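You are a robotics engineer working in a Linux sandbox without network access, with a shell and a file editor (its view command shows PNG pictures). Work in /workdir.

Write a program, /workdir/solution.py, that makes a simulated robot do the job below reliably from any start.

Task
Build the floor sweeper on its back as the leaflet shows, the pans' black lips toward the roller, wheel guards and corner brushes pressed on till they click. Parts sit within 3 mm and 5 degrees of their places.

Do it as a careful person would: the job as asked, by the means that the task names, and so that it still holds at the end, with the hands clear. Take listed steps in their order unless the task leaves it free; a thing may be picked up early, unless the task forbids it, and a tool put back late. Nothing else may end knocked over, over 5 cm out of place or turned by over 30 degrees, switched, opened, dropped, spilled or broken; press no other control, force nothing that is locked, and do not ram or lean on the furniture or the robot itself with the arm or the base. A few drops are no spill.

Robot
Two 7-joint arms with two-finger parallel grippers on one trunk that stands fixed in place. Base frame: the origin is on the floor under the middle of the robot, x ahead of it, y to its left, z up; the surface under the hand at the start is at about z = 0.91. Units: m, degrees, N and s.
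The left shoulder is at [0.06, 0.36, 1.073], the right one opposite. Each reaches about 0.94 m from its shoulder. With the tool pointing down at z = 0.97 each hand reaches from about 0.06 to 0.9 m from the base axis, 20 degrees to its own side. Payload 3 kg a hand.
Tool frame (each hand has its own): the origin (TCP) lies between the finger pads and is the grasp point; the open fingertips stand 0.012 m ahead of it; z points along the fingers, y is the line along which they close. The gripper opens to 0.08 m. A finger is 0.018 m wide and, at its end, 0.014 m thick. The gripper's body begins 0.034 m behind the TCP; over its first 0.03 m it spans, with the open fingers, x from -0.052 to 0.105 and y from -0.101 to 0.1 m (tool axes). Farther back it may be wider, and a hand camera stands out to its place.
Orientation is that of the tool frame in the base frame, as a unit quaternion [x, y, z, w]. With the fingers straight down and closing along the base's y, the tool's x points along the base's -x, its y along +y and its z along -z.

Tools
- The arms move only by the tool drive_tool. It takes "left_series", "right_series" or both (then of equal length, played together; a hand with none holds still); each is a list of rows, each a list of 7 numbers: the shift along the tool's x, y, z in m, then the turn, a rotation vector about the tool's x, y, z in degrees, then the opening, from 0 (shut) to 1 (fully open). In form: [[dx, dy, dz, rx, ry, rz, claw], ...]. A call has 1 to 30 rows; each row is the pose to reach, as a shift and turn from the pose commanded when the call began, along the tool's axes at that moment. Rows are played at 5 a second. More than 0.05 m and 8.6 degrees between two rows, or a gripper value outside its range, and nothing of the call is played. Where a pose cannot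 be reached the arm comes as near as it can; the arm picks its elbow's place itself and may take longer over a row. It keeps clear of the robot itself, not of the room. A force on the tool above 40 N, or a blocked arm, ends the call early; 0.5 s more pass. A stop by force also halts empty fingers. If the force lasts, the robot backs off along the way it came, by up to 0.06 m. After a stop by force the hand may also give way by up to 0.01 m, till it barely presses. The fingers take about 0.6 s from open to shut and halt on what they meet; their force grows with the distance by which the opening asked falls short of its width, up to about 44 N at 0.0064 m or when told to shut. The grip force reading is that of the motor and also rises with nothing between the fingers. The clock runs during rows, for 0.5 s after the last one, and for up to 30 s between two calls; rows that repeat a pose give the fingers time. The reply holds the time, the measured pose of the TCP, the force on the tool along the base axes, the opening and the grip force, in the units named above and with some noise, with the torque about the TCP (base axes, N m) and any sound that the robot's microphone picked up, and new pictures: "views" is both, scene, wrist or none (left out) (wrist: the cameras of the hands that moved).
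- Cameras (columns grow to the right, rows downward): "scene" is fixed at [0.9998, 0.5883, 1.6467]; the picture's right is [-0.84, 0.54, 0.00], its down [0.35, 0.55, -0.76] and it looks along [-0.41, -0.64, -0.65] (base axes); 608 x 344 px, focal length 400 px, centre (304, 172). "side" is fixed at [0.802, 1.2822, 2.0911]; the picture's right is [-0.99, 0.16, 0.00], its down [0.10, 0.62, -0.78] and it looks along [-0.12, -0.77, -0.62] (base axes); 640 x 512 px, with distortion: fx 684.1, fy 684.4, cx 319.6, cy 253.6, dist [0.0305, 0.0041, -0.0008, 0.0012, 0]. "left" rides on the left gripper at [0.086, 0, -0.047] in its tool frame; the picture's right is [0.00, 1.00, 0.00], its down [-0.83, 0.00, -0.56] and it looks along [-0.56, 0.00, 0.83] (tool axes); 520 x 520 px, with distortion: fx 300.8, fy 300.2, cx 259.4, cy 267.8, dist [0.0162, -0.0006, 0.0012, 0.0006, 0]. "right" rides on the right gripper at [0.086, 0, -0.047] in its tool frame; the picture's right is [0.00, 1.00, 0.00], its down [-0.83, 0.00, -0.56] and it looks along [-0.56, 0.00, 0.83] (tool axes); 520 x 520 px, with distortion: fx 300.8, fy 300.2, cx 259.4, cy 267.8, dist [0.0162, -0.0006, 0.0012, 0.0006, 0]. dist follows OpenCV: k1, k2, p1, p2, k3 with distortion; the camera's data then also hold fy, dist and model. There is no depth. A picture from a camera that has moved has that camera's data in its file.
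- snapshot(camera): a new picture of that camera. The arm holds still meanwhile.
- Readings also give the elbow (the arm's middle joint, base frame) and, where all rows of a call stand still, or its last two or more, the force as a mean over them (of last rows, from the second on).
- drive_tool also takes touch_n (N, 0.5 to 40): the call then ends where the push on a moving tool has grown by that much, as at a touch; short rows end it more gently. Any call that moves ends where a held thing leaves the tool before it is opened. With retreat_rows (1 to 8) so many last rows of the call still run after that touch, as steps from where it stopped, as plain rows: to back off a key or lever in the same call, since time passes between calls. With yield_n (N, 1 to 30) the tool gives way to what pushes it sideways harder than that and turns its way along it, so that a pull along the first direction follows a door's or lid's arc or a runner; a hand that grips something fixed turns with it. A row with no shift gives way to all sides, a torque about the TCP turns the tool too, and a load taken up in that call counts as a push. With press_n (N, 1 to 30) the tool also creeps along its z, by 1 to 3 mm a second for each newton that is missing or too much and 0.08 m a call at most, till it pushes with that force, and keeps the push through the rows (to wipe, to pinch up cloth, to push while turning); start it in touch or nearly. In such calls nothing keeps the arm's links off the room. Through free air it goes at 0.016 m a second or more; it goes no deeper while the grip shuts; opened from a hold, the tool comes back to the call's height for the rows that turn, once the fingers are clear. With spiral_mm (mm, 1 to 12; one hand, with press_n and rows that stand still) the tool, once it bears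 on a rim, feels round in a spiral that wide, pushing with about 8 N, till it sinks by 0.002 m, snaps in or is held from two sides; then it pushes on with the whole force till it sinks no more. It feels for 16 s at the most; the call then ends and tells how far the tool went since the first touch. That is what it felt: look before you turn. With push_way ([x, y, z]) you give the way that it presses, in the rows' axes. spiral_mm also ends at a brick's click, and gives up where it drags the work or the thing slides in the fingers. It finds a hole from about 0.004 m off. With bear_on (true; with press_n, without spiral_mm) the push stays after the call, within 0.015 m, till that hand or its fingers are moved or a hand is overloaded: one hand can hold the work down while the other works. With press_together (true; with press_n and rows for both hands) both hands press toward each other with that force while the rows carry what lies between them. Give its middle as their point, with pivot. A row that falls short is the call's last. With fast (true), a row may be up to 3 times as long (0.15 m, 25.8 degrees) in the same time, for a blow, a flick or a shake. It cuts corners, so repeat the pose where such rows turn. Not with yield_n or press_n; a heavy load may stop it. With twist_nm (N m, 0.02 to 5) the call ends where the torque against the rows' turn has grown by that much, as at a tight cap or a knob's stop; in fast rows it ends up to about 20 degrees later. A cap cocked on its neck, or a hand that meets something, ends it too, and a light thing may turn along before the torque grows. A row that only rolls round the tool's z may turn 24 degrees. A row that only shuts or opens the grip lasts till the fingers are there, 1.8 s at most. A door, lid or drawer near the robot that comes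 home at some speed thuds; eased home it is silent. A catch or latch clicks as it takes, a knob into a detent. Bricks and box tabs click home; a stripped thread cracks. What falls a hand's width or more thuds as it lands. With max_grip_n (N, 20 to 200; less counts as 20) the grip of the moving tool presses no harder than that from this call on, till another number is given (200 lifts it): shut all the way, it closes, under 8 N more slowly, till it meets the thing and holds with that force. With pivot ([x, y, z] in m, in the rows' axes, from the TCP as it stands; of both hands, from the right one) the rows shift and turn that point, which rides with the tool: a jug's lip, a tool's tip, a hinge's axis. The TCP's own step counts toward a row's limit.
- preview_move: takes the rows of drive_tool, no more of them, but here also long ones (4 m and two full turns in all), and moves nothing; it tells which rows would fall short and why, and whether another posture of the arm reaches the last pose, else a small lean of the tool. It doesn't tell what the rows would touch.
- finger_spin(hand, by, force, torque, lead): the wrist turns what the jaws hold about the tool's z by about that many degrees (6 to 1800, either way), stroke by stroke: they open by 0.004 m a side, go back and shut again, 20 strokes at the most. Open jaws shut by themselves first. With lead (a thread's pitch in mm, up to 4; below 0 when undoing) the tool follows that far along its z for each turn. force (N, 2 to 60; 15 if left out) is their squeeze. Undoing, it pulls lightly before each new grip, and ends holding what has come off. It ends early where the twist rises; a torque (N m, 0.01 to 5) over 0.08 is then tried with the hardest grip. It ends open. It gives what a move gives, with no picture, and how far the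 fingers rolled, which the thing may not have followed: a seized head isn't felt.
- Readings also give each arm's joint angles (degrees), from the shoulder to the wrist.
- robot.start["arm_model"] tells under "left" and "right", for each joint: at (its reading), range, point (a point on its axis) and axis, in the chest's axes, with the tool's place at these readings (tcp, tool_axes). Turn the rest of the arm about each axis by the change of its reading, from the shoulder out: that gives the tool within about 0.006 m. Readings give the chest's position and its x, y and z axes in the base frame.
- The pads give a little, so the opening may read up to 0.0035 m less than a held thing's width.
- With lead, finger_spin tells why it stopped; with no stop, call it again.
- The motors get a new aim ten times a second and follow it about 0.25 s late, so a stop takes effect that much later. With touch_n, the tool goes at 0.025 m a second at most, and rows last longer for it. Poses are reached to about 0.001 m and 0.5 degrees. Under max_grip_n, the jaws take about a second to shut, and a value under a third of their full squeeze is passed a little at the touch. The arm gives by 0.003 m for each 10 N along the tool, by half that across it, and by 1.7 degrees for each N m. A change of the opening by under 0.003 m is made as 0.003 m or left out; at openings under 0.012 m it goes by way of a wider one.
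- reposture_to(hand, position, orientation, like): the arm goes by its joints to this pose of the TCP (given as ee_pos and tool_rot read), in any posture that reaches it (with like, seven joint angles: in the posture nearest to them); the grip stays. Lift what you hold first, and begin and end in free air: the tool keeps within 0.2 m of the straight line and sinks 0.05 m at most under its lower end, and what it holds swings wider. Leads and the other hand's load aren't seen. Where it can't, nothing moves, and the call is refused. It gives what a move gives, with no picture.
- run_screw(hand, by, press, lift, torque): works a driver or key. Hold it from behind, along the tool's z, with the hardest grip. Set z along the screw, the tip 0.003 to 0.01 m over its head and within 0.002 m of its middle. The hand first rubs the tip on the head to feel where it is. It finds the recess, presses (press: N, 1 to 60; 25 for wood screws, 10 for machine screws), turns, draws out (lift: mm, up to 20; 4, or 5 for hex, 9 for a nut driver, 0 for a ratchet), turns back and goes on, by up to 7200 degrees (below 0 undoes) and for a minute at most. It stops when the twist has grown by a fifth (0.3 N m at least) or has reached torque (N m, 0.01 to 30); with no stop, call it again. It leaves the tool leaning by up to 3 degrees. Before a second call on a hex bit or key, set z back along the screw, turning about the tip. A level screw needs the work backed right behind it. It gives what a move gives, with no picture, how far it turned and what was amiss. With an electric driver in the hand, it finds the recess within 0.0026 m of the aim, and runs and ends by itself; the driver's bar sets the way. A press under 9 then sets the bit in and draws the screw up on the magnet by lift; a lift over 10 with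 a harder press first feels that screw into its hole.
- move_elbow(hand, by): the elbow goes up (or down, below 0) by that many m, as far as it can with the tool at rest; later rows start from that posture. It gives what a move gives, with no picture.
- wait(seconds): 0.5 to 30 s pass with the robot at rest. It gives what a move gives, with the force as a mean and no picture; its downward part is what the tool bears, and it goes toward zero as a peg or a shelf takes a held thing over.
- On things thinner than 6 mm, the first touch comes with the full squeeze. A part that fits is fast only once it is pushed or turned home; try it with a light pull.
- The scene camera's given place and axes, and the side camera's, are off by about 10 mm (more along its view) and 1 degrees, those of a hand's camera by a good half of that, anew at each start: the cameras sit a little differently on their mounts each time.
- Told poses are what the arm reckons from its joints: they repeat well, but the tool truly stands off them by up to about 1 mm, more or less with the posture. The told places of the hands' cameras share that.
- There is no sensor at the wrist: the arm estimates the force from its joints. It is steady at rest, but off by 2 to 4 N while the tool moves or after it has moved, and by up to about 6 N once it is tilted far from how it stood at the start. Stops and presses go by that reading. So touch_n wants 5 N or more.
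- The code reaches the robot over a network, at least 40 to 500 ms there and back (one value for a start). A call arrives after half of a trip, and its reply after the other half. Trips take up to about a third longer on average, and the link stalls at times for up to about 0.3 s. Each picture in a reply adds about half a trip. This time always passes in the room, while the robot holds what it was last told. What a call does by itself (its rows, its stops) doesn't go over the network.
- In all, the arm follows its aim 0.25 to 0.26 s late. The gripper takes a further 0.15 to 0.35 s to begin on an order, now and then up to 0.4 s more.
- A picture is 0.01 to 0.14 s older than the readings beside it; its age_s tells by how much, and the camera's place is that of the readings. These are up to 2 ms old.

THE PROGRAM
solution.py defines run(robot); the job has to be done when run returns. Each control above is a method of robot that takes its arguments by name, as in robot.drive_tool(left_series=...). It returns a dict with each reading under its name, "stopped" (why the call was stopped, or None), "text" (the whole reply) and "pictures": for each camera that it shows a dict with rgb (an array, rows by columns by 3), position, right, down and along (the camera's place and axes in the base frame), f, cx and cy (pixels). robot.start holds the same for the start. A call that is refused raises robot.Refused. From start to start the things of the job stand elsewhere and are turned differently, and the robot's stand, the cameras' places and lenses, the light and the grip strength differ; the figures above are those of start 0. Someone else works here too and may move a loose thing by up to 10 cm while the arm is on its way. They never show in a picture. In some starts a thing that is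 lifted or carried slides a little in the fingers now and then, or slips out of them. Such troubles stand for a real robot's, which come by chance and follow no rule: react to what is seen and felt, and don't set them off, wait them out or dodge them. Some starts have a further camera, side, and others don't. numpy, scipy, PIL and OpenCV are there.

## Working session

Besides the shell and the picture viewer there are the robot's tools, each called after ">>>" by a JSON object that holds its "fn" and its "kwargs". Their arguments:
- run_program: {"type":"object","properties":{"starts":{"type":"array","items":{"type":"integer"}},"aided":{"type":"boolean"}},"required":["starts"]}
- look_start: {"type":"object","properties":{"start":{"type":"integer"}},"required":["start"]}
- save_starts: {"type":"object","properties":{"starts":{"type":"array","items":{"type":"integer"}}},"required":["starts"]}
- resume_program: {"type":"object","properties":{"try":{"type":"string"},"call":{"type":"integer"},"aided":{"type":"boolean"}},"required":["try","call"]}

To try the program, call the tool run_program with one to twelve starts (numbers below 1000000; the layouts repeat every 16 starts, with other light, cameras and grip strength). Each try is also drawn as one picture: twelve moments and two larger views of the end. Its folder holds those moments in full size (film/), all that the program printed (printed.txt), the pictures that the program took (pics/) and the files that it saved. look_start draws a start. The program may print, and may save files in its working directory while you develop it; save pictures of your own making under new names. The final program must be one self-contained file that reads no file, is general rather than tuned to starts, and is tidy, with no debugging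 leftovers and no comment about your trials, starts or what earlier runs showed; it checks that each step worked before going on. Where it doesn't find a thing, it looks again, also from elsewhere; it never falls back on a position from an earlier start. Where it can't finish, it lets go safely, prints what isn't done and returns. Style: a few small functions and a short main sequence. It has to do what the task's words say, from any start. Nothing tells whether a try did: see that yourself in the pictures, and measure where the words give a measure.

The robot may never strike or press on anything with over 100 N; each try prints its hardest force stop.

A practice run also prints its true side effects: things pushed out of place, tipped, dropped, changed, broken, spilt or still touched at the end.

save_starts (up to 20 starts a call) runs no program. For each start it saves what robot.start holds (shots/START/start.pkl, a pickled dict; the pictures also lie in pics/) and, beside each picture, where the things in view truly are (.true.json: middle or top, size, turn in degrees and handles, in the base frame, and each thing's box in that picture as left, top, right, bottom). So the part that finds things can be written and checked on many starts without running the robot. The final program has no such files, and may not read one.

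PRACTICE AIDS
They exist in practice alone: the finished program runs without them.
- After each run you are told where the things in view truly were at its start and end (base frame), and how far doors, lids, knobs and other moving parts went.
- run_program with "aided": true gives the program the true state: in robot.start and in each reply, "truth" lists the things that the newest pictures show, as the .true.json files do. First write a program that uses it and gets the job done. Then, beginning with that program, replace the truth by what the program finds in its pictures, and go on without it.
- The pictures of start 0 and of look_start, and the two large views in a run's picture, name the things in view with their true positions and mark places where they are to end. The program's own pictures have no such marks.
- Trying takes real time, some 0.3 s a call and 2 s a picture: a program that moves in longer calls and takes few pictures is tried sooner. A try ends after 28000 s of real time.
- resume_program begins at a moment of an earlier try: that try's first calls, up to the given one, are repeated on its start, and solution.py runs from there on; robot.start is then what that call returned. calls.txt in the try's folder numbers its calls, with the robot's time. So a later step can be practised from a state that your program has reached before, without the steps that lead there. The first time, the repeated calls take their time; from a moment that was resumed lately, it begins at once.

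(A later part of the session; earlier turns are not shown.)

>>> {"fn": "run_program", "kwargs": {"starts": [163,166,167,168,169,170,171,172,173,174]}}

```text
start 163: the program ran to its end; ended at 774 s after 320 calls; force stops 0; side effects: none; picture: runs/035_start163/film.png
truly, at the start (base frame, m): red sweeper housing middle [0.634, 0.001, 0.934], turned -137.0 degrees; yellow comb middle [0.877, 0.141, 0.914], turned -137.0 degrees; brush roller middle [0.922, 0.023, 0.94], turned -139.0 degrees; grey dust pan middle [0.761, 0.238, 0.934], turned -127.0 degrees; grey dust pan middle [0.808, 0.16, 0.934], turned -136.0 degrees; sweeper wheel middle [0.34, -0.175, 0.942], turned -136.0 degrees; sweeper wheel middle [0.393, -0.23, 0.942], turned -136.0 degrees; sweeper wheel middle [0.446, -0.285, 0.942], turned -136.0 degrees; sweeper wheel middle [0.498, -0.34, 0.942], turned -136.0 degrees; black wheel guard middle [0.495, -0.102, 0.917], turned -134.0 degrees; black wheel guard middle [0.446, -0.161, 0.917], turned -129.0 degrees; corner brush middle [0.548, -0.257, 0.922], turned 162.0 degrees; corner brush middle [0.807, -0.108, 0.922], turned -144.0 degrees; corner brush middle [0.645, -0.239, 0.922], turned -27.0 degrees; corner brush middle [0.572, -0.432, 0.922], turned -59.0 degrees; wheel rack middle [0.42, -0.258, 0.928], turned -136.0 degrees
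truly, at the end (base frame, m): red sweeper housing middle [0.631, -0.001, 0.934], turned -137.0 degrees; yellow comb middle [0.631, 0.0, 0.918], turned -137.0 degrees; brush roller middle [0.631, -0.001, 0.945], turned -137.0 degrees; grey dust pan middle [0.671, -0.043, 0.938], turned -137.0 degrees; grey dust pan middle [0.591, 0.042, 0.938], turned 44.0 degrees; sweeper wheel middle [0.594, -0.116, 0.942], turned -136.0 degrees; sweeper wheel middle [0.667, 0.114, 0.942], turned -136.0 degrees; sweeper wheel middle [0.514, -0.032, 0.942], turned -136.0 degrees; sweeper wheel middle [0.747, 0.029, 0.942], turned -137.0 degrees; black wheel guard middle [0.707, 0.072, 0.957], turned -137.0 degrees; black wheel guard middle [0.554, -0.073, 0.957], turned -136.0 degrees; corner brush middle [0.786, -0.012, 0.954], turned -105.0 degrees; corner brush middle [0.628, 0.155, 0.954], turned -23.0 degrees; corner brush middle [0.633, -0.156, 0.954], turned 12.0 degrees; corner brush middle [0.475, 0.011, 0.954], turned 62.0 degrees
truly, parts that move: top sink unit drawer slides from 0 (shut) to 475 (open) mm: 0 at the start, 0 to 0 on the way, 0 at the end
the sweeper is built

start 166: the program ran to its end; ended at 907 s after 318 calls; force stops 0; side effects: none; picture: runs/035_start166/film.png
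truly, at the start (base frame, m): red sweeper housing middle [0.723, 0.059, 0.934], turned -138.0 degrees; yellow comb middle [0.915, 0.2, 0.914], turned -141.0 degrees; brush roller middle [0.966, 0.158, 0.94], turned -132.0 degrees; grey dust pan middle [0.79, 0.347, 0.934], turned -140.0 degrees; grey dust pan middle [0.884, 0.283, 0.934], turned -129.0 degrees; sweeper wheel middle [0.418, -0.097, 0.942], turned -142.0 degrees; sweeper wheel middle [0.465, -0.157, 0.942], turned -142.0 degrees; sweeper wheel middle [0.511, -0.217, 0.942], turned -142.0 degrees; sweeper wheel middle [0.558, -0.277, 0.942], turned -142.0 degrees; black wheel guard middle [0.576, -0.044, 0.917], turned -132.0 degrees; black wheel guard middle [0.47, -0.037, 0.917], turned -137.0 degrees; corner brush middle [0.572, 0.159, 0.922], turned -77.0 degrees; corner brush middle [0.59, -0.166, 0.922], turned 40.0 degrees; corner brush middle [0.674, -0.155, 0.922], turned 51.0 degrees; corner brush middle [0.639, -0.213, 0.922], turned 44.0 degrees; wheel rack middle [0.488, -0.188, 0.928], turned -142.0 degrees
truly, at the end (base frame, m): red sweeper housing middle [0.721, 0.055, 0.934], turned -137.0 degrees; yellow comb middle [0.721, 0.055, 0.918], turned -137.0 degrees; brush roller middle [0.721, 0.055, 0.945], turned -137.0 degrees; grey dust pan middle [0.681, 0.098, 0.938], turned 43.0 degrees; grey dust pan middle [0.76, 0.012, 0.938], turned -137.0 degrees; sweeper wheel middle [0.759, 0.169, 0.942], turned -137.0 degrees; sweeper wheel middle [0.603, 0.026, 0.942], turned -137.0 degrees; sweeper wheel middle [0.683, -0.06, 0.942], turned -137.0 degrees; sweeper wheel middle [0.838, 0.085, 0.942], turned -136.0 degrees; black wheel guard middle [0.798, 0.127, 0.957], turned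 -138.0 degrees; black wheel guard middle [0.643, -0.017, 0.957], turned -137.0 degrees; corner brush middle [0.719, 0.211, 0.954], turned -72.0 degrees; corner brush middle [0.565, 0.068, 0.954], turned 91.0 degrees; corner brush middle [0.876, 0.042, 0.954], turned 24.0 degrees; corner brush middle [0.722, -0.101, 0.954], turned 15.0 degrees
truly, parts that move: top sink unit drawer slides from 0 (shut) to 475 (open) mm: 0 at the start, 0 to 0 on the way, 0 at the end
the sweeper is built

start 167: the program ran to its end; ended at 781 s after 322 calls; force stops 0; side effects: none; picture: runs/035_start167/film.png
truly, at the start (base frame, m): red sweeper housing middle [0.615, 0.108, 0.934], turned -133.0 degrees; yellow comb middle [0.862, 0.23, 0.914], turned -131.0 degrees; brush roller middle [0.91, 0.162, 0.94], turned -124.0 degrees; grey dust pan middle [0.72, 0.341, 0.934], turned -133.0 degrees; grey dust pan middle [0.8, 0.282, 0.934], turned -128.0 degrees; sweeper wheel middle [0.314, -0.064, 0.942], turned -135.0 degrees; sweeper wheel middle [0.367, -0.118, 0.942], turned -135.0 degrees; sweeper wheel middle [0.42, -0.172, 0.942], turned -135.0 degrees; sweeper wheel middle [0.474, -0.226, 0.942], turned -135.0 degrees; black wheel guard middle [0.457, -0.006, 0.917], turned -135.0 degrees; black wheel guard middle [0.434, -0.084, 0.917], turned -135.0 degrees; corner brush middle [0.732, -0.03, 0.922], turned -69.0 degrees; corner brush middle [0.574, -0.204, 0.922], turned -147.0 degrees; corner brush middle [0.644, -0.123, 0.922], turned 67.0 degrees; corner brush middle [0.516, -0.315, 0.922], turned -25.0 degrees; wheel rack middle [0.394, -0.146, 0.928], turned -135.0 degrees
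truly, at the end (base frame, m): red sweeper housing middle [0.622, 0.104, 0.934], turned -134.0 degrees; yellow comb middle [0.622, 0.105, 0.918], turned -135.0 degrees; brush roller middle [0.623, 0.104, 0.945], turned -135.0 degrees; grey dust pan middle [0.582, 0.146, 0.938], turned 45.0 degrees; grey dust pan middle [0.663, 0.064, 0.938], turned -135.0 degrees; sweeper wheel middle [0.656, 0.22, 0.942], turned -135.0 degrees; sweeper wheel middle [0.508, 0.07, 0.942], turned -134.0 degrees; sweeper wheel middle [0.738, 0.139, 0.942], turned -135.0 degrees; sweeper wheel middle [0.59, -0.011, 0.942], turned -135.0 degrees; black wheel guard middle [0.548, 0.029, 0.957], turned -134.0 degrees; black wheel guard middle [0.696, 0.18, 0.957], turned -134.0 degrees; corner brush middle [0.778, 0.099, 0.954], turned -92.0 degrees; corner brush middle [0.614, 0.26, 0.954], turned -164.0 degrees; corner brush middle [0.467, 0.11, 0.954], turned 92.0 degrees; corner brush middle [0.631, -0.051, 0.954], turned 36.0 degrees
truly, parts that move: top sink unit drawer slides from 0 (shut) to 475 (open) mm: 0 at the start, 0 to 0 on the way, 0 at the end
the sweeper is built

start 168: the program ran to its end; ended at 868 s after 336 calls; force stops 0; side effects: none; picture: runs/035_start168/film.png
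truly, at the start (base frame, m): red sweeper housing middle [0.673, 0.056, 0.934], turned -134.0 degrees; yellow comb middle [0.902, 0.222, 0.914], turned -146.0 degrees; brush roller middle [0.929, 0.142, 0.94], turned -138.0 degrees; grey dust pan middle [0.77, 0.303, 0.934], turned -131.0 degrees; grey dust pan middle [0.827, 0.243, 0.934], turned -135.0 degrees; sweeper wheel middle [0.355, -0.11, 0.942], turned -135.0 degrees; sweeper wheel middle [0.409, -0.164, 0.942], turned -135.0 degrees; sweeper wheel middle [0.463, -0.217, 0.942], turned -135.0 degrees; sweeper wheel middle [0.517, -0.271, 0.942], turned -135.0 degrees; black wheel guard middle [0.548, -0.073, 0.917], turned 45.0 degrees; black wheel guard middle [0.473, -0.098, 0.917], turned -133.0 degrees; corner brush middle [0.596, -0.38, 0.922], turned 24.0 degrees; corner brush middle [0.446, 0.023, 0.922], turned -77.0 degrees; corner brush middle [0.641, -0.167, 0.922], turned -136.0 degrees; corner brush middle [0.552, -0.208, 0.922], turned -148.0 degrees; wheel rack middle [0.436, -0.191, 0.928], turned -135.0 degrees
truly, at the end (base frame, m): red sweeper housing middle [0.674, 0.048, 0.934], turned -133.0 degrees; yellow comb middle [0.673, 0.048, 0.918], turned -133.0 degrees; brush roller middle [0.675, 0.048, 0.945], turned -133.0 degrees; grey dust pan middle [0.632, 0.088, 0.938], turned 47.0 degrees; grey dust pan middle [0.716, 0.008, 0.938], turned -133.0 degrees; sweeper wheel middle [0.56, 0.011, 0.942], turned -133.0 degrees; sweeper wheel middle [0.644, -0.068, 0.942], turned -133.0 degrees; sweeper wheel middle [0.788, 0.085, 0.942], turned -133.0 degrees; sweeper wheel middle [0.704, 0.165, 0.942], turned -133.0 degrees; black wheel guard middle [0.602, -0.029, 0.957],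 turned 47.0 degrees; black wheel guard middle [0.746, 0.125, 0.957], turned -133.0 degrees; corner brush middle [0.518, 0.05, 0.954], turned 98.0 degrees; corner brush middle [0.662, 0.204, 0.954], turned -89.0 degrees; corner brush middle [0.687, -0.107, 0.954], turned -116.0 degrees; corner brush middle [0.83, 0.047, 0.954], turned -59.0 degrees
truly, parts that move: top sink unit drawer slides from 0 (shut) to 475 (open) mm: 0 at the start, 0 to 0 on the way, 0 at the end
looking again: the hand did not get down to the comb: stopped in row 11 (left hand): the force on the tool changed by as much as was asked; the commanded pose now lies on the row's line, as far along as the tool got
the sweeper is built

start 169: the program ran to its end; ended at 811 s after 330 calls; force stops 0; side effects: none; picture: runs/035_start169/film.png
truly, at the start (base frame, m): red sweeper housing middle [0.647, 0.134, 0.934], turned -140.0 degrees; yellow comb middle [0.889, 0.264, 0.914], turned -138.0 degrees; brush roller middle [0.931, 0.222, 0.94], turned -136.0 degrees; grey dust pan middle [0.764, 0.357, 0.934], turned -136.0 degrees; grey dust pan middle [0.835, 0.304, 0.934], turned -131.0 degrees; sweeper wheel middle [0.351, -0.047, 0.942], turned -138.0 degrees; sweeper wheel middle [0.401, -0.104, 0.942], turned -138.0 degrees; sweeper wheel middle [0.452, -0.16, 0.942], turned -138.0 degrees; sweeper wheel middle [0.502, -0.217, 0.942], turned -138.0 degrees; black wheel guard middle [0.498, 0.027, 0.917], turned -134.0 degrees; black wheel guard middle [0.458, -0.049, 0.917], turned -135.0 degrees; corner brush middle [0.589, -0.084, 0.922], turned -80.0 degrees; corner brush middle [0.554, -0.147, 0.922], turned -27.0 degrees; corner brush middle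 [0.73, -0.032, 0.922], turned 45.0 degrees; corner brush middle [0.62, -0.295, 0.922], turned -44.0 degrees; wheel rack middle [0.427, -0.132, 0.928], turned -138.0 degrees
truly, at the end (base frame, m): red sweeper housing middle [0.652, 0.131, 0.934], turned -141.0 degrees; yellow comb middle [0.652, 0.132, 0.918], turned -140.0 degrees; brush roller middle [0.653, 0.131, 0.945], turned -141.0 degrees; grey dust pan middle [0.615, 0.176, 0.938], turned 39.0 degrees; grey dust pan middle [0.689, 0.087, 0.938], turned -140.0 degrees; sweeper wheel middle [0.607, 0.02, 0.942], turned -140.0 degrees; sweeper wheel middle [0.534, 0.11, 0.942], turned -140.0 degrees; sweeper wheel middle [0.77, 0.153, 0.942], turned -140.0 degrees; sweeper wheel middle [0.697, 0.243, 0.942], turned -141.0 degrees; black wheel guard middle [0.571, 0.064, 0.957], turned -141.0 degrees; black wheel guard middle [0.733, 0.198, 0.957], turned -140.0 degrees; corner brush middle [0.66, 0.287, 0.954], turned -73.0 degrees; corner brush middle [0.806, 0.109, 0.954], turned 32.0 degrees; corner brush middle [0.644, -0.024, 0.954], turned 49.0 degrees; corner brush middle [0.498, 0.153, 0.954], turned 19.0 degrees
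truly, parts that move: top sink unit drawer slides from 0 (shut) to 475 (open) mm: 0 at the start, 0 to 0 on the way, 0 at the end
the sweeper is built

start 170: the program ran to its end; ended at 806 s after 331 calls; force stops 0; side effects: none; picture: runs/035_start170/film.png
truly, at the start (base frame, m): red sweeper housing middle [0.643, 0.002, 0.934], turned -136.0 degrees; yellow comb middle [0.878, 0.122, 0.914], turned -135.0 degrees; brush roller middle [0.937, 0.06, 0.94], turned -118.0 degrees; grey dust pan middle [0.777, 0.241, 0.934], turned -141.0 degrees; grey dust pan middle [0.856, 0.183, 0.934], turned -136.0 degrees; sweeper wheel middle [0.343, -0.184, 0.942], turned -132.0 degrees; sweeper wheel middle [0.399, -0.235, 0.942], turned -132.0 degrees; sweeper wheel middle [0.456, -0.286, 0.942], turned -132.0 degrees; sweeper wheel middle [0.513, -0.336, 0.942], turned -132.0 degrees; black wheel guard middle [0.515, -0.128, 0.917], turned -136.0 degrees; black wheel guard middle [0.465, -0.176, 0.917], turned -137.0 degrees; corner brush middle [0.744, -0.161, 0.922], turned -33.0 degrees; corner brush middle [0.562, -0.281, 0.922], turned 9.0 degrees; corner brush middle [0.615, -0.319, 0.922], turned -42.0 degrees; corner brush middle [0.566, -0.415, 0.922], turned -38.0 degrees; wheel rack middle [0.428, -0.261, 0.928], turned -132.0 degrees
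truly, at the end (base frame, m): red sweeper housing middle [0.642, -0.002, 0.934], turned -137.0 degrees; yellow comb middle [0.642, -0.002, 0.918], turned -137.0 degrees; brush roller middle [0.642, -0.002, 0.945], turned 43.0 degrees; grey dust pan middle [0.602, 0.04, 0.938], turned 43.0 degrees; grey dust pan middle [0.681, -0.045, 0.938], turned -137.0 degrees; sweeper wheel middle [0.758, 0.026, 0.942], turned -138.0 degrees; sweeper wheel middle [0.603, -0.117, 0.942], turned -137.0 degrees; sweeper wheel middle [0.68, 0.111, 0.942], turned -137.0 degrees; sweeper wheel middle [0.525, -0.032, 0.942], turned -137.0 degrees; black wheel guard middle [0.719, 0.069, 0.957], turned -138.0 degrees; black wheel guard middle [0.564, -0.074, 0.957], turned -136.0 degrees; corner brush middle [0.64, 0.153, 0.954], turned 2.0 degrees; corner brush middle [0.797, -0.016, 0.954], turned 110.0 degrees; corner brush middle [0.486, 0.011, 0.954], turned 85.0 degrees; corner brush middle [0.643, -0.158, 0.954], turned 37.0 degrees
truly, parts that move: top sink unit drawer slides from 0 (shut) to 475 (open) mm: 0 at the start, 0 to 0 on the way, 0 at the end
the sweeper is built

start 171: the program ran to its end; ended at 1068 s after 372 calls; force stops 0; side effects: none; picture: runs/035_start171/film.png
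truly, at the start (base frame, m): red sweeper housing middle [0.613, 0.096, 0.934], turned -131.0 degrees; yellow comb middle [0.831, 0.239, 0.914], turned -126.0 degrees; brush roller middle [0.874, 0.182, 0.94], turned -137.0 degrees; grey dust pan middle [0.75, 0.353, 0.934], turned -135.0 degrees; grey dust pan middle [0.782, 0.281, 0.934], turned -135.0 degrees; sweeper wheel middle [0.3, -0.062, 0.942], turned -134.0 degrees; sweeper wheel middle [0.355, -0.115, 0.942], turned -134.0 degrees; sweeper wheel middle [0.409, -0.168, 0.942], turned -134.0 degrees; sweeper wheel middle [0.464, -0.221, 0.942], turned -134.0 degrees; black wheel guard middle [0.49, -0.038, 0.917], turned -134.0 degrees; black wheel guard middle [0.421, -0.071, 0.917], turned -133.0 degrees; corner brush middle [0.76, -0.007, 0.922], turned 1.0 degrees; corner brush middle [0.518, -0.166, 0.922], turned 52.0 degrees; corner brush middle [0.716, -0.057, 0.922], turned 26.0 degrees; corner brush middle [0.577, -0.196, 0.922], turned 138.0 degrees; wheel rack middle [0.383, -0.142, 0.928], turned -134.0 degrees
truly, at the end (base frame, m): red sweeper housing middle [0.615, 0.096, 0.934], turned -131.0 degrees; yellow comb middle [0.616, 0.097, 0.918], turned -131.0 degrees; brush roller middle [0.616, 0.097, 0.945], turned -131.0 degrees; grey dust pan middle [0.571, 0.135, 0.938], turned 49.0 degrees; grey dust pan middle [0.659, 0.058, 0.938], turned -131.0 degrees; sweeper wheel middle [0.642, 0.214, 0.942], turned -131.0 degrees; sweeper wheel middle [0.502, 0.056, 0.942], turned -130.0 degrees; sweeper wheel middle [0.729, 0.138, 0.942], turned -130.0 degrees; sweeper wheel middle [0.59, -0.02, 0.942], turned -131.0 degrees; black wheel guard middle [0.501, -0.044, 0.917], turned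 62.0 degrees; black wheel guard middle [0.685, 0.176, 0.957], turned -131.0 degrees; corner brush middle [0.76, -0.007, 0.922], turned 1.0 degrees; corner brush middle [0.518, -0.166, 0.922], turned 52.0 degrees; corner brush middle [0.716, -0.057, 0.922], turned 26.0 degrees; corner brush middle [0.577, -0.196, 0.922], turned 138.0 degrees
truly, parts that move: top sink unit drawer slides from 0 (shut) to 475 (open) mm: 0 at the start, 0 to 0 on the way, 0 at the end
looking again: the left arm was stopped on its way: stopped in row 8 (left hand): the held thing left the tool; the commanded pose is now the measured one
looking again: the guard is not where it was
looking again: the fingers missed the guard
looking again: the guard is not where it was
looking again: the guard is not where it was
looking again: the fingers missed the guard
looking again: the fingers missed the guard
looking again: the guard is not where it was
looking again: the fingers missed the guard
looking again: the guard is not where it was
not done: guard, brush

start 172: the program ran to its end; ended at 750 s after 303 calls; force stops 0; side effects: none; picture: runs/035_start172/film.png
truly, at the start (base frame, m): red sweeper housing middle [0.462, 0.454, 0.934], turned -91.0 degrees; yellow comb middle [0.508, 0.726, 0.914], turned -87.0 degrees; brush roller middle [0.651, 0.683, 0.94], turned -93.0 degrees; grey dust pan middle [0.343, 0.695, 0.934], turned -84.0 degrees; grey dust pan middle [0.449, 0.705, 0.934], turned 92.0 degrees; sweeper wheel middle [0.379, 0.095, 0.942], turned -87.0 degrees; sweeper wheel middle [0.455, 0.099, 0.942], turned -87.0 degrees; sweeper wheel middle [0.531, 0.103, 0.942], turned -87.0 degrees; sweeper wheel middle [0.606, 0.108, 0.942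], turned -87.0 degrees; black wheel guard middle [0.448, 0.283, 0.917], turned -87.0 degrees; black wheel guard middle [0.426, 0.199, 0.917], turned -84.0 degrees; corner brush middle [0.647, 0.357, 0.922], turned 90.0 degrees; corner brush middle [0.642, 0.21, 0.922], turned 132.0 degrees; corner brush middle [0.599, 0.271, 0.922], turned 3.0 degrees; corner brush middle [0.653, 0.469, 0.922], turned 113.0 degrees; wheel rack middle [0.493, 0.101, 0.928], turned -87.0 degrees
truly, at the end (base frame, m): red sweeper housing middle [0.44, 0.471, 0.934], turned -90.0 degrees; yellow comb middle [0.441, 0.472, 0.918], turned -90.0 degrees; brush roller middle [0.441, 0.472, 0.945], turned -90.0 degrees; grey dust pan middle [0.498, 0.472, 0.938], turned -90.0 degrees; grey dust pan middle [0.383, 0.472, 0.938], turned 90.0 degrees; sweeper wheel middle [0.382, 0.366, 0.942], turned -90.0 degrees; sweeper wheel middle [0.499, 0.577, 0.942], turned -90.0 degrees; sweeper wheel middle [0.384, 0.578, 0.942], turned -91.0 degrees; sweeper wheel middle [0.498, 0.366, 0.942], turned -90.0 degrees; black wheel guard middle [0.44, 0.366, 0.957], turned -90.0 degrees; black wheel guard middle [0.441, 0.577, 0.957], turned -90.0 degrees; corner brush middle [0.555, 0.365, 0.954], turned 103.0 degrees; corner brush middle [0.325, 0.367, 0.954], turned 102.0 degrees; corner brush middle [0.326, 0.577, 0.954], turned 100.0 degrees; corner brush middle [0.556, 0.575, 0.954], turned 116.0 degrees
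truly, parts that move: top sink unit drawer slides from 0 (shut) to 475 (open) mm: 0 at the start, 0 to 0 on the way, 0 at the end; soap dispenser pump slides from 0 (shut) to 13 (open) mm: -0 at the start, -0 to -0 on the way, -0 at the end
the sweeper is built

start 173: the program ran to its end; ended at 814 s after 319 calls; force stops 0; side effects: none; picture: runs/035_start173/film.png
truly, at the start (base frame, m): red sweeper housing middle [0.598, 0.036, 0.934], turned -137.0 degrees; yellow comb middle [0.885, 0.065, 0.914], turned 49.0 degrees; brush roller middle [0.854, 0.132, 0.94], turned -130.0 degrees; grey dust pan middle [0.737, 0.288, 0.934], turned -121.0 degrees; grey dust pan middle [0.805, 0.204, 0.934], turned -132.0 degrees; sweeper wheel middle [0.31, -0.169, 0.942], turned -130.0 degrees; sweeper wheel middle [0.368, -0.219, 0.942], turned -130.0 degrees; sweeper wheel middle [0.426, -0.268, 0.942], turned -130.0 degrees; sweeper wheel middle [0.484, -0.317, 0.942], turned -130.0 degrees; black wheel guard middle [0.465, -0.08, 0.917], turned -136.0 degrees; black wheel guard middle [0.408, -0.116, 0.917], turned -136.0 degrees; corner brush middle [0.552, -0.282, 0.922], turned -19.0 degrees; corner brush middle [0.512, -0.224, 0.922], turned -146.0 degrees; corner brush middle [0.601, -0.235, 0.922], turned -53.0 degrees; corner brush middle [0.665, -0.165, 0.922], turned -41.0 degrees; sweeper leaflet middle [0.805, -0.246, 1.043], turned -135.0 degrees
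truly, at the end (base frame, m): red sweeper housing middle [0.602, 0.031, 0.934], turned -137.0 degrees; yellow comb middle [0.603, 0.032, 0.918], turned 43.0 degrees; brush roller middle [0.603, 0.032, 0.945], turned -137.0 degrees; grey dust pan middle [0.642, -0.011, 0.938], turned -137.0 degrees; grey dust pan middle [0.563, 0.074, 0.938], turned 43.0 degrees; sweeper wheel middle [0.565, -0.083, 0.942], turned -137.0 degrees; sweeper wheel middle [0.719, 0.062, 0.942], turned -137.0 degrees; sweeper wheel middle [0.639, 0.145, 0.942], turned -136.0 degrees; sweeper wheel middle [0.486, 0.001, 0.942], turned -136.0 degrees; black wheel guard middle [0.679, 0.104, 0.957], turned -136.0 degrees; black wheel guard middle [0.526, -0.041, 0.957], turned -136.0 degrees; corner brush middle [0.447, 0.043, 0.954], turned 84.0 degrees; corner brush middle [0.758, 0.02, 0.954], turned -103.0 degrees; corner brush middle [0.605, -0.124, 0.954], turned 94.0 degrees; corner brush middle [0.6, 0.187, 0.954], turned -5.0 degrees
truly, parts that move: top sink unit drawer slides from 0 (shut) to 475 (open) mm: 0 at the start, 0 to 0 on the way, 0 at the end
the sweeper is built

start 174: the program ran to its end; ended at 722 s after 326 calls; force stops 0; side effects: none; picture: runs/035_start174/film.png
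truly, at the start (base frame, m): red sweeper housing middle [0.634, 0.023, 0.934], turned -134.0 degrees; yellow comb middle [0.855, 0.147, 0.914], turned -132.0 degrees; brush roller middle [0.913, 0.101, 0.94], turned -130.0 degrees; grey dust pan middle [0.739, 0.255, 0.934], turned -134.0 degrees; grey dust pan middle [0.798, 0.195, 0.934], turned -128.0 degrees; sweeper wheel middle [0.302, -0.164, 0.942], turned -131.0 degrees; sweeper wheel middle [0.36, -0.214, 0.942], turned -131.0 degrees; sweeper wheel middle [0.418, -0.263, 0.942], turned -131.0 degrees; sweeper wheel middle [0.475, -0.313, 0.942], turned -131.0 degrees; black wheel guard middle [0.461, -0.064, 0.917], turned -135.0 degrees; black wheel guard middle [0.414, -0.13, 0.917], turned -128.0 degrees; corner brush middle [0.773, -0.09, 0.922], turned -63.0 degrees; corner brush middle [0.549, -0.242, 0.922], turned 63.0 degrees; corner brush middle [0.687, -0.167, 0.922], turned -54.0 degrees; corner brush middle [0.581, -0.182, 0.922], turned 64.0 degrees; wheel rack middle [0.389, -0.239, 0.928], turned -131.0 degrees
truly, at the end (base frame, m): red sweeper housing middle [0.637, 0.023, 0.934], turned -134.0 degrees; yellow comb middle [0.638, 0.023, 0.918], turned -134.0 degrees; brush roller middle [0.637, 0.023, 0.945], turned -134.0 degrees; grey dust pan middle [0.596, 0.063, 0.938], turned 46.0 degrees; grey dust pan middle [0.679, -0.018, 0.938], turned -134.0 degrees; sweeper wheel middle [0.753, 0.058, 0.942], turned -134.0 degrees; sweeper wheel middle [0.606, -0.093, 0.942], turned -134.0 degrees; sweeper wheel middle [0.523, -0.013, 0.942], turned -134.0 degrees; sweeper wheel middle [0.67, 0.139, 0.942], turned -134.0 degrees; black wheel guard middle [0.563, -0.053, 0.957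], turned -134.0 degrees; black wheel guard middle [0.71, 0.098, 0.957], turned -134.0 degrees; corner brush middle [0.481, 0.027, 0.954], turned 76.0 degrees; corner brush middle [0.646, -0.133, 0.954], turned 110.0 degrees; corner brush middle [0.793, 0.018, 0.954], turned -41.0 degrees; corner brush middle [0.628, 0.178, 0.954], turned 109.0 degrees
truly, parts that move: top sink unit drawer slides from 0 (shut) to 475 (open) mm: 0 at the start, 0 to 0 on the way, 0 at the end
the sweeper is built
```

```bash
cd /workdir && cat > /tmp/e035.txt <<'E'
163: 631 -1 934 -137;631 0 918 -137;631 -1 945 -137;671 -43 938 -137;591 42 938 44;594 -116 942 -136;667 114 942 -136;514 -32 942 -136;747 29 942 -137;707 72 957 -137;554 -73 957 -136;786 -12 954 -105;628 155 954 -23;633 -156 954 12;475 11 954 62
166: 721 55 934 -137;721 55 918 -137;721 55 945 -137;681 98 938 43;760 12 938 -137;759 169 942 -137;603 26 942 -137;683 -60 942 -137;838 85 942 -136;798 127 957 -138;643 -17 957 -137;719 211 954 -72;565 68 954 91;876 42 954 24;722 -101 954 15
167: 622 104 934 -134;622 105 918 -135;623 104 945 -135;582 146 938 45;663 64 938 -135;656 220 942 -135;508 70 942 -134;738 139 942 -135;590 -11 942 -135;548 29 957 -134;696 180 957 -134;778 99 954 -92;614 260 954 -164;467 110 954 92;631 -51 954 36
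168: 674 48 934 -133;673 48 918 -133;675 48 945 -133;632 88 938 47;716 8 938 -133;560 11 942 -133;644 -68 942 -133;788 85 942 -133;704 165 942 -133;602 -29 957 47;746 125 957 -133;518 50 954 98;662 204 954 -89;687 -107 954 -116;830 47 954 -59
169: 652 131 934 -141;652 132 918 -140;653 131 945 -141;615 176 938 39;689 87 938 -140;607 20 942 -140;534 110 942 -140;770 153 942 -140;697 243 942 -141;571 64 957 -141;733 198 957 -140;660 287 954 -73;806 109 954 32;644 -24 954 49;498 153 954 19
170: 642 -2 934 -137;642 -2 918 -137;642 -2 945 43;602 40 938 43;681 -45 938 -137;758 26 942 -138;603 -117 942 -137;680 111 942 -137;525 -32 942 -137;719 69 957 -138;564 -74 957 -136;640 153 954 2;797 -16 954 110;486 11 954 85;643 -158 954 37
172: 440 471 934 -90;441 472 918 -90;441 472 945 -90;498 472 938 -90;383 472 938 90;382 366 942 -90;499 577 942 -90;384 578 942 -91;498 366 942 -90;440 366 957 -90;441 577 957 -90;555 365 954 103;325 367 954 102;326 577 954 100;556 575 954 116
173: 602 31 934 -137;603 32 918 43;603 32 945 -137;642 -11 938 -137;563 74 938 43;565 -83 942 -137;719 62 942 -137;639 145 942 -136;486 1 942 -136;679 104 957 -136;526 -41 957 -136;447 43 954 84;758 20 954 -103;605 -124 954 94;600 187 954 -5
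174: 637 23 934 -134;638 23 918 -134;637 23 945 -134;596 63 938 46;679 -18 938 -134;753 58 942 -134;606 -93 942 -134;523 -13 942 -134;670 139 942 -134;563 -53 957 -134;710 98 957 -134;481 27 954 76;646 -133 954 110;793 18 954 -41;628 178 954 109
E
python3 endchk.py /tmp/e035.txt; ls runs/035_start171/pics | tail -60 | tr '\n' ' '; wc -l runs/035_start171/calls.txt; wc -l src/*.py; ls x
```

```text
163 worst level miss 1.0 mm, height miss 0 mm, turn 1 deg, seats filled 14/14, lips toward roller True
166 worst level miss 1.2 mm, height miss 0 mm, turn 1 deg, seats filled 14/14, lips toward roller True
167 worst level miss 2.0 mm, height miss 0 mm, turn 1 deg, seats filled 14/14, lips toward roller True
168 worst level miss 1.0 mm, height miss 0 mm, turn 0 deg, seats filled 14/14, lips toward roller True
169 worst level miss 1.2 mm, height miss 0 mm, turn 1 deg, seats filled 14/14, lips toward roller True
170 worst level miss 1.4 mm, height miss 0 mm, turn 1 deg, seats filled 14/14, lips toward roller True
172 worst level miss 1.6 mm, height miss 0 mm, turn 1 deg, seats filled 14/14, lips toward roller True
173 worst level miss 1.4 mm, height miss 0 mm, turn 1 deg, seats filled 14/14, lips toward roller True
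174 worst level miss 1.2 mm, height miss 0 mm, turn 0 deg, seats filled 14/14, lips toward roller True
331_left.json 331_left.png 333_left.json 333_left.png 335_left.json 335_left.png 338_left.json 338_left.png 340_left.json 340_left.png 343_left.json 343_left.png 350_left.json 350_left.png 352_left.json 352_left.png 354_left.json 354_left.png 357_left.json 357_left.png 359_left.json 359_left.png 362_left.json 362_left.png 369_left.json 369_left.png 371_left.json 371_left.png 373_left.json 373_left.png 376_left.json 376_left.png 378_left.json 378_left.png 381_left.json 381_left.png 383_left.json 383_left.png 385_left.json 385_left.png 387_left.json 387_left.png 390_left.json 390_left.png 392_left.json 392_left.png 400_right.json 400_right.png 407_right.json 407_right.png 409_right.json 409_right.png 411_right.json 411_right.png 413_right.json 413_right.png 416_right.json 416_right.png 419_right.json 419_right.png 372 runs/035_start171/calls.txt
  205 src/a_geom.py
  236 src/b_vision.py
  113 src/c_search.py
  163 src/d_arm.py
  198 src/e_plan.py
  316 src/f_bench.py
  152 src/g_fallen.py
  490 src/h_work.py
 1873 total
debug.py
drop.py
hand.py
prec.py
res.py
res129.py
survey.py
touch.py
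unw.py
```

View /workdir/runs/035_start171/film.png

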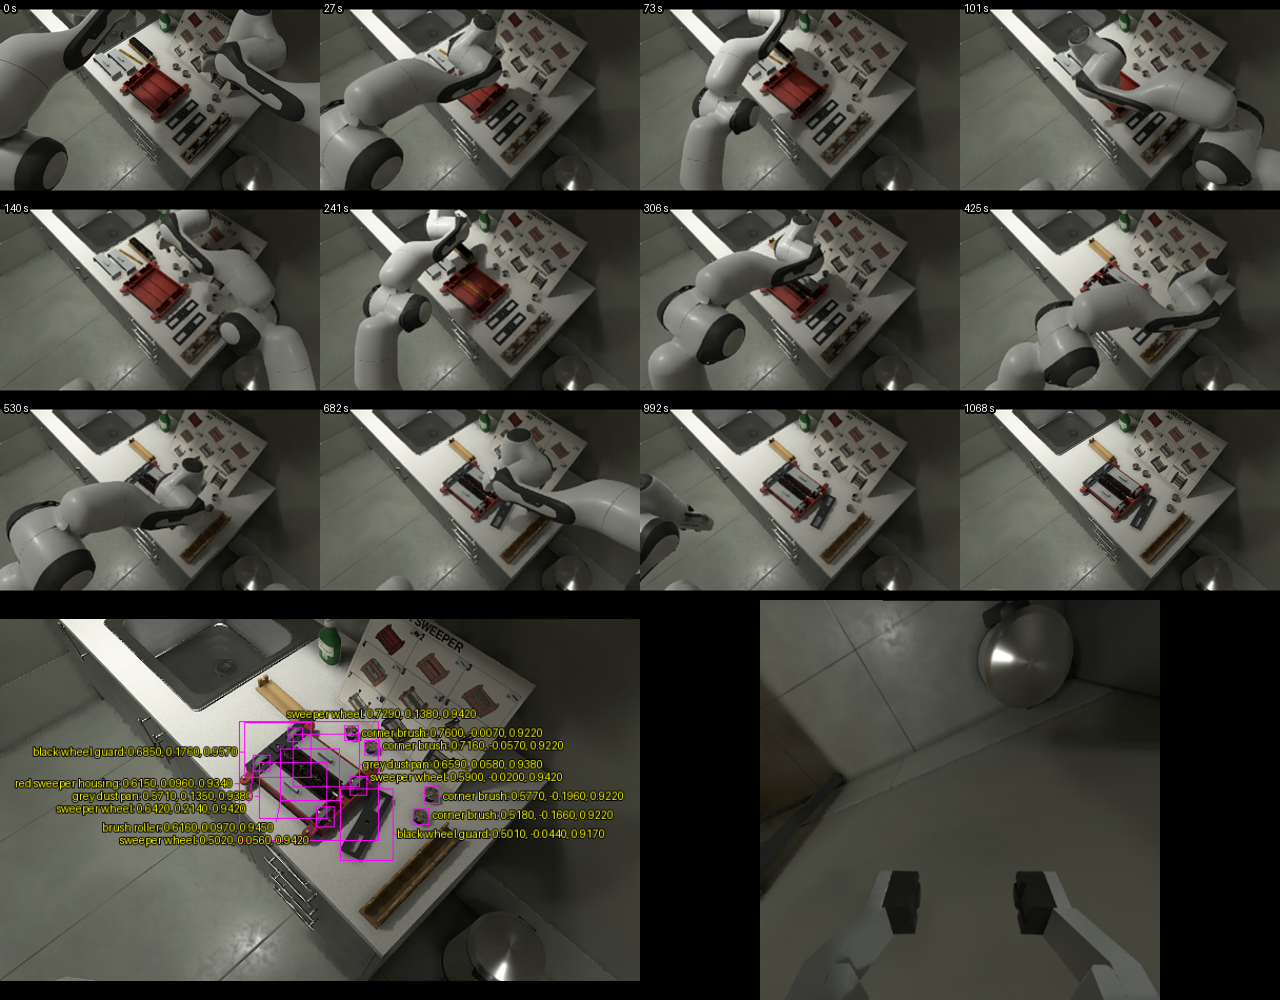

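```bash
cd /workdir && sed -n 215,372p runs/035_start171/calls.txt | cut -c1-170; cat mont.py
```

```text
215 524.3 s drive_tool
216 527.8 s drive_tool
217 528.0 s snapshot
218 529.8 s drive_tool
219 532.9 s drive_tool
220 534.4 s drive_tool
221 536.7 s drive_tool
222 536.9 s snapshot
223 539.8 s drive_tool
224 541.5 s drive_tool
225 543.0 s drive_tool
226 547.9 s drive_tool
227 548.1 s snapshot
228 554.9 s drive_tool
229 555.1 s snapshot
230 558.8 s drive_tool
231 559.0 s snapshot
232 564.5 s drive_tool
233 567.0 s drive_tool
234 567.2 s snapshot
235 570.2 s drive_tool
236 570.4 s snapshot
237 600.4 s drive_tool
238 600.6 s snapshot
239 605.6 s drive_tool
240 605.8 s snapshot
241 612.3 s drive_tool
242 612.5 s snapshot
243 616.2 s drive_tool
244 616.5 s snapshot
245 622.0 s drive_tool
246 624.4 s drive_tool
247 624.7 s snapshot
248 627.5 s drive_tool
249 627.7 s snapshot
250 647.2 s drive_tool
251 650.1 s drive_tool
252 656.1 s drive_tool
253 656.3 s snapshot
254 657.7 s drive_tool
255 660.6 s drive_tool
256 662.1 s drive_tool
257 663.6 s drive_tool
258 665.1 s drive_tool
259 667.8 s drive_tool
260 668.0 s snapshot
261 674.1 s drive_tool
262 674.3 s snapshot
263 678.0 s drive_tool
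264 678.2 s snapshot
265 681.9 s drive_tool
266 682.1 s snapshot
267 687.7 s drive_tool
268 691.0 s drive_tool
269 691.2 s snapshot
270 717.0 s drive_tool
271 717.2 s snapshot
272 720.4 s drive_tool
273 720.6 s snapshot
274 726.8 s drive_tool
275 727.0 s snapshot
276 730.6 s drive_tool
277 730.9 s snapshot
278 734.6 s drive_tool
279 734.8 s snapshot
280 740.3 s drive_tool
281 743.6 s drive_tool
282 743.9 s snapshot
283 765.0 s drive_tool
284 770.4 s drive_tool
285 771.9 s drive_tool
286 772.1 s snapshot
287 776.9 s drive_tool
288 777.1 s snapshot
289 783.1 s drive_tool
290 783.3 s snapshot
291 787.0 s drive_tool
292 787.2 s snapshot
293 792.8 s drive_tool
294 795.3 s drive_tool
295 795.5 s snapshot
296 798.4 s drive_tool
297 798.6 s snapshot
298 821.1 s drive_tool
299 821.3 s snapshot
300 822.7 s drive_tool
301 825.6 s drive_tool
302 827.0 s drive_tool
303 828.6 s drive_tool
304 830.1 s drive_tool
305 834.5 s drive_tool
306 834.6 s snapshot
307 840.8 s drive_tool
308 841.0 s snapshot
309 844.6 s drive_tool
310 844.9 s snapshot
311 850.3 s drive_tool
312 852.8 s drive_tool
313 853.0 s snapshot
314 855.9 s drive_tool
315 856.1 s snapshot
316 877.0 s drive_tool
317 877.2 s snapshot
318 878.9 s drive_tool
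319 881.8 s drive_tool
320 883.3 s drive_tool
321 885.0 s drive_tool
322 886.5 s drive_tool
323 890.5 s drive_tool
324 890.8 s snapshot
325 897.0 s drive_tool
326 897.2 s snapshot
327 900.9 s drive_tool
328 901.1 s snapshot
329 906.6 s drive_tool
330 909.1 s drive_tool
331 909.3 s snapshot
332 912.2 s drive_tool
333 912.4 s snapshot
334 937.1 s drive_tool
335 937.3 s snapshot
336 942.3 s drive_tool
337 942.5 s snapshot
338 948.5 s drive_tool
339 948.8 s snapshot
340 952.4 s drive_tool
341 952.6 s snapshot
342 958.1 s drive_tool
343 960.7 s drive_tool
344 960.9 s snapshot
345 963.8 s drive_tool
346 963.9 s snapshot
347 991.5 s drive_tool
348 994.6 s drive_tool
349 996.1 s drive_tool
350 997.1 s move_elbow
351 998.6 s drive_tool
352 1003.9 s drive_tool
353 1004.1 s snapshot
354 1005.9 s drive_tool
355 1008.8 s drive_tool
356 1010.3 s drive_tool
357 1011.8 s drive_tool
358 1013.3 s drive_tool
359 1016.1 s drive_tool
360 1016.3 s snapshot
361 1022.9 s drive_tool
362 1023.1 s snapshot
363 1026.8 s drive_tool
364 1027.0 s snapshot
365 1030.7 s drive_tool
366 1030.9 s snapshot
367 1036.5 s drive_tool
368 1039.6 s drive_tool
369 1039.8 s snapshot
370 1061.5 s drive_tool
371 1061.7 s snapshot
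372 1067.4 s drive_tool
import sys, cv2, numpy as np
def mont(files, out, cols=4, scale=1.0, labels=None):
    ims=[cv2.imread(f) if isinstance(f,str) else f for f in files]
    ims=[cv2.resize(i,None,fx=scale,fy=scale,interpolation=cv2.INTER_AREA if scale<1 else cv2.INTER_CUBIC) for i in ims]
    h=max(i.shape[0] for i in ims); w=max(i.shape[1] for i in ims)
    rows=(len(ims)+cols-1)//cols
    M=np.zeros((rows*h,cols*w,3),np.uint8)
    for k,i in enumerate(ims):
        if labels: cv2.putText(i,str(labels[k]),(5,18),0,0.6,(0,255,255),2)
        M[(k//cols)*h:(k//cols)*h+i.shape[0],(k%cols)*w:(k%cols)*w+i.shape[1]]=i
    cv2.imwrite(out,M)
if __name__=='__main__':
    mont(sys.argv[4:],sys.argv[1],int(sys.argv[2]),float(sys.argv[3]),[f.split('/')[-1] for f in sys.argv[4:]])
```

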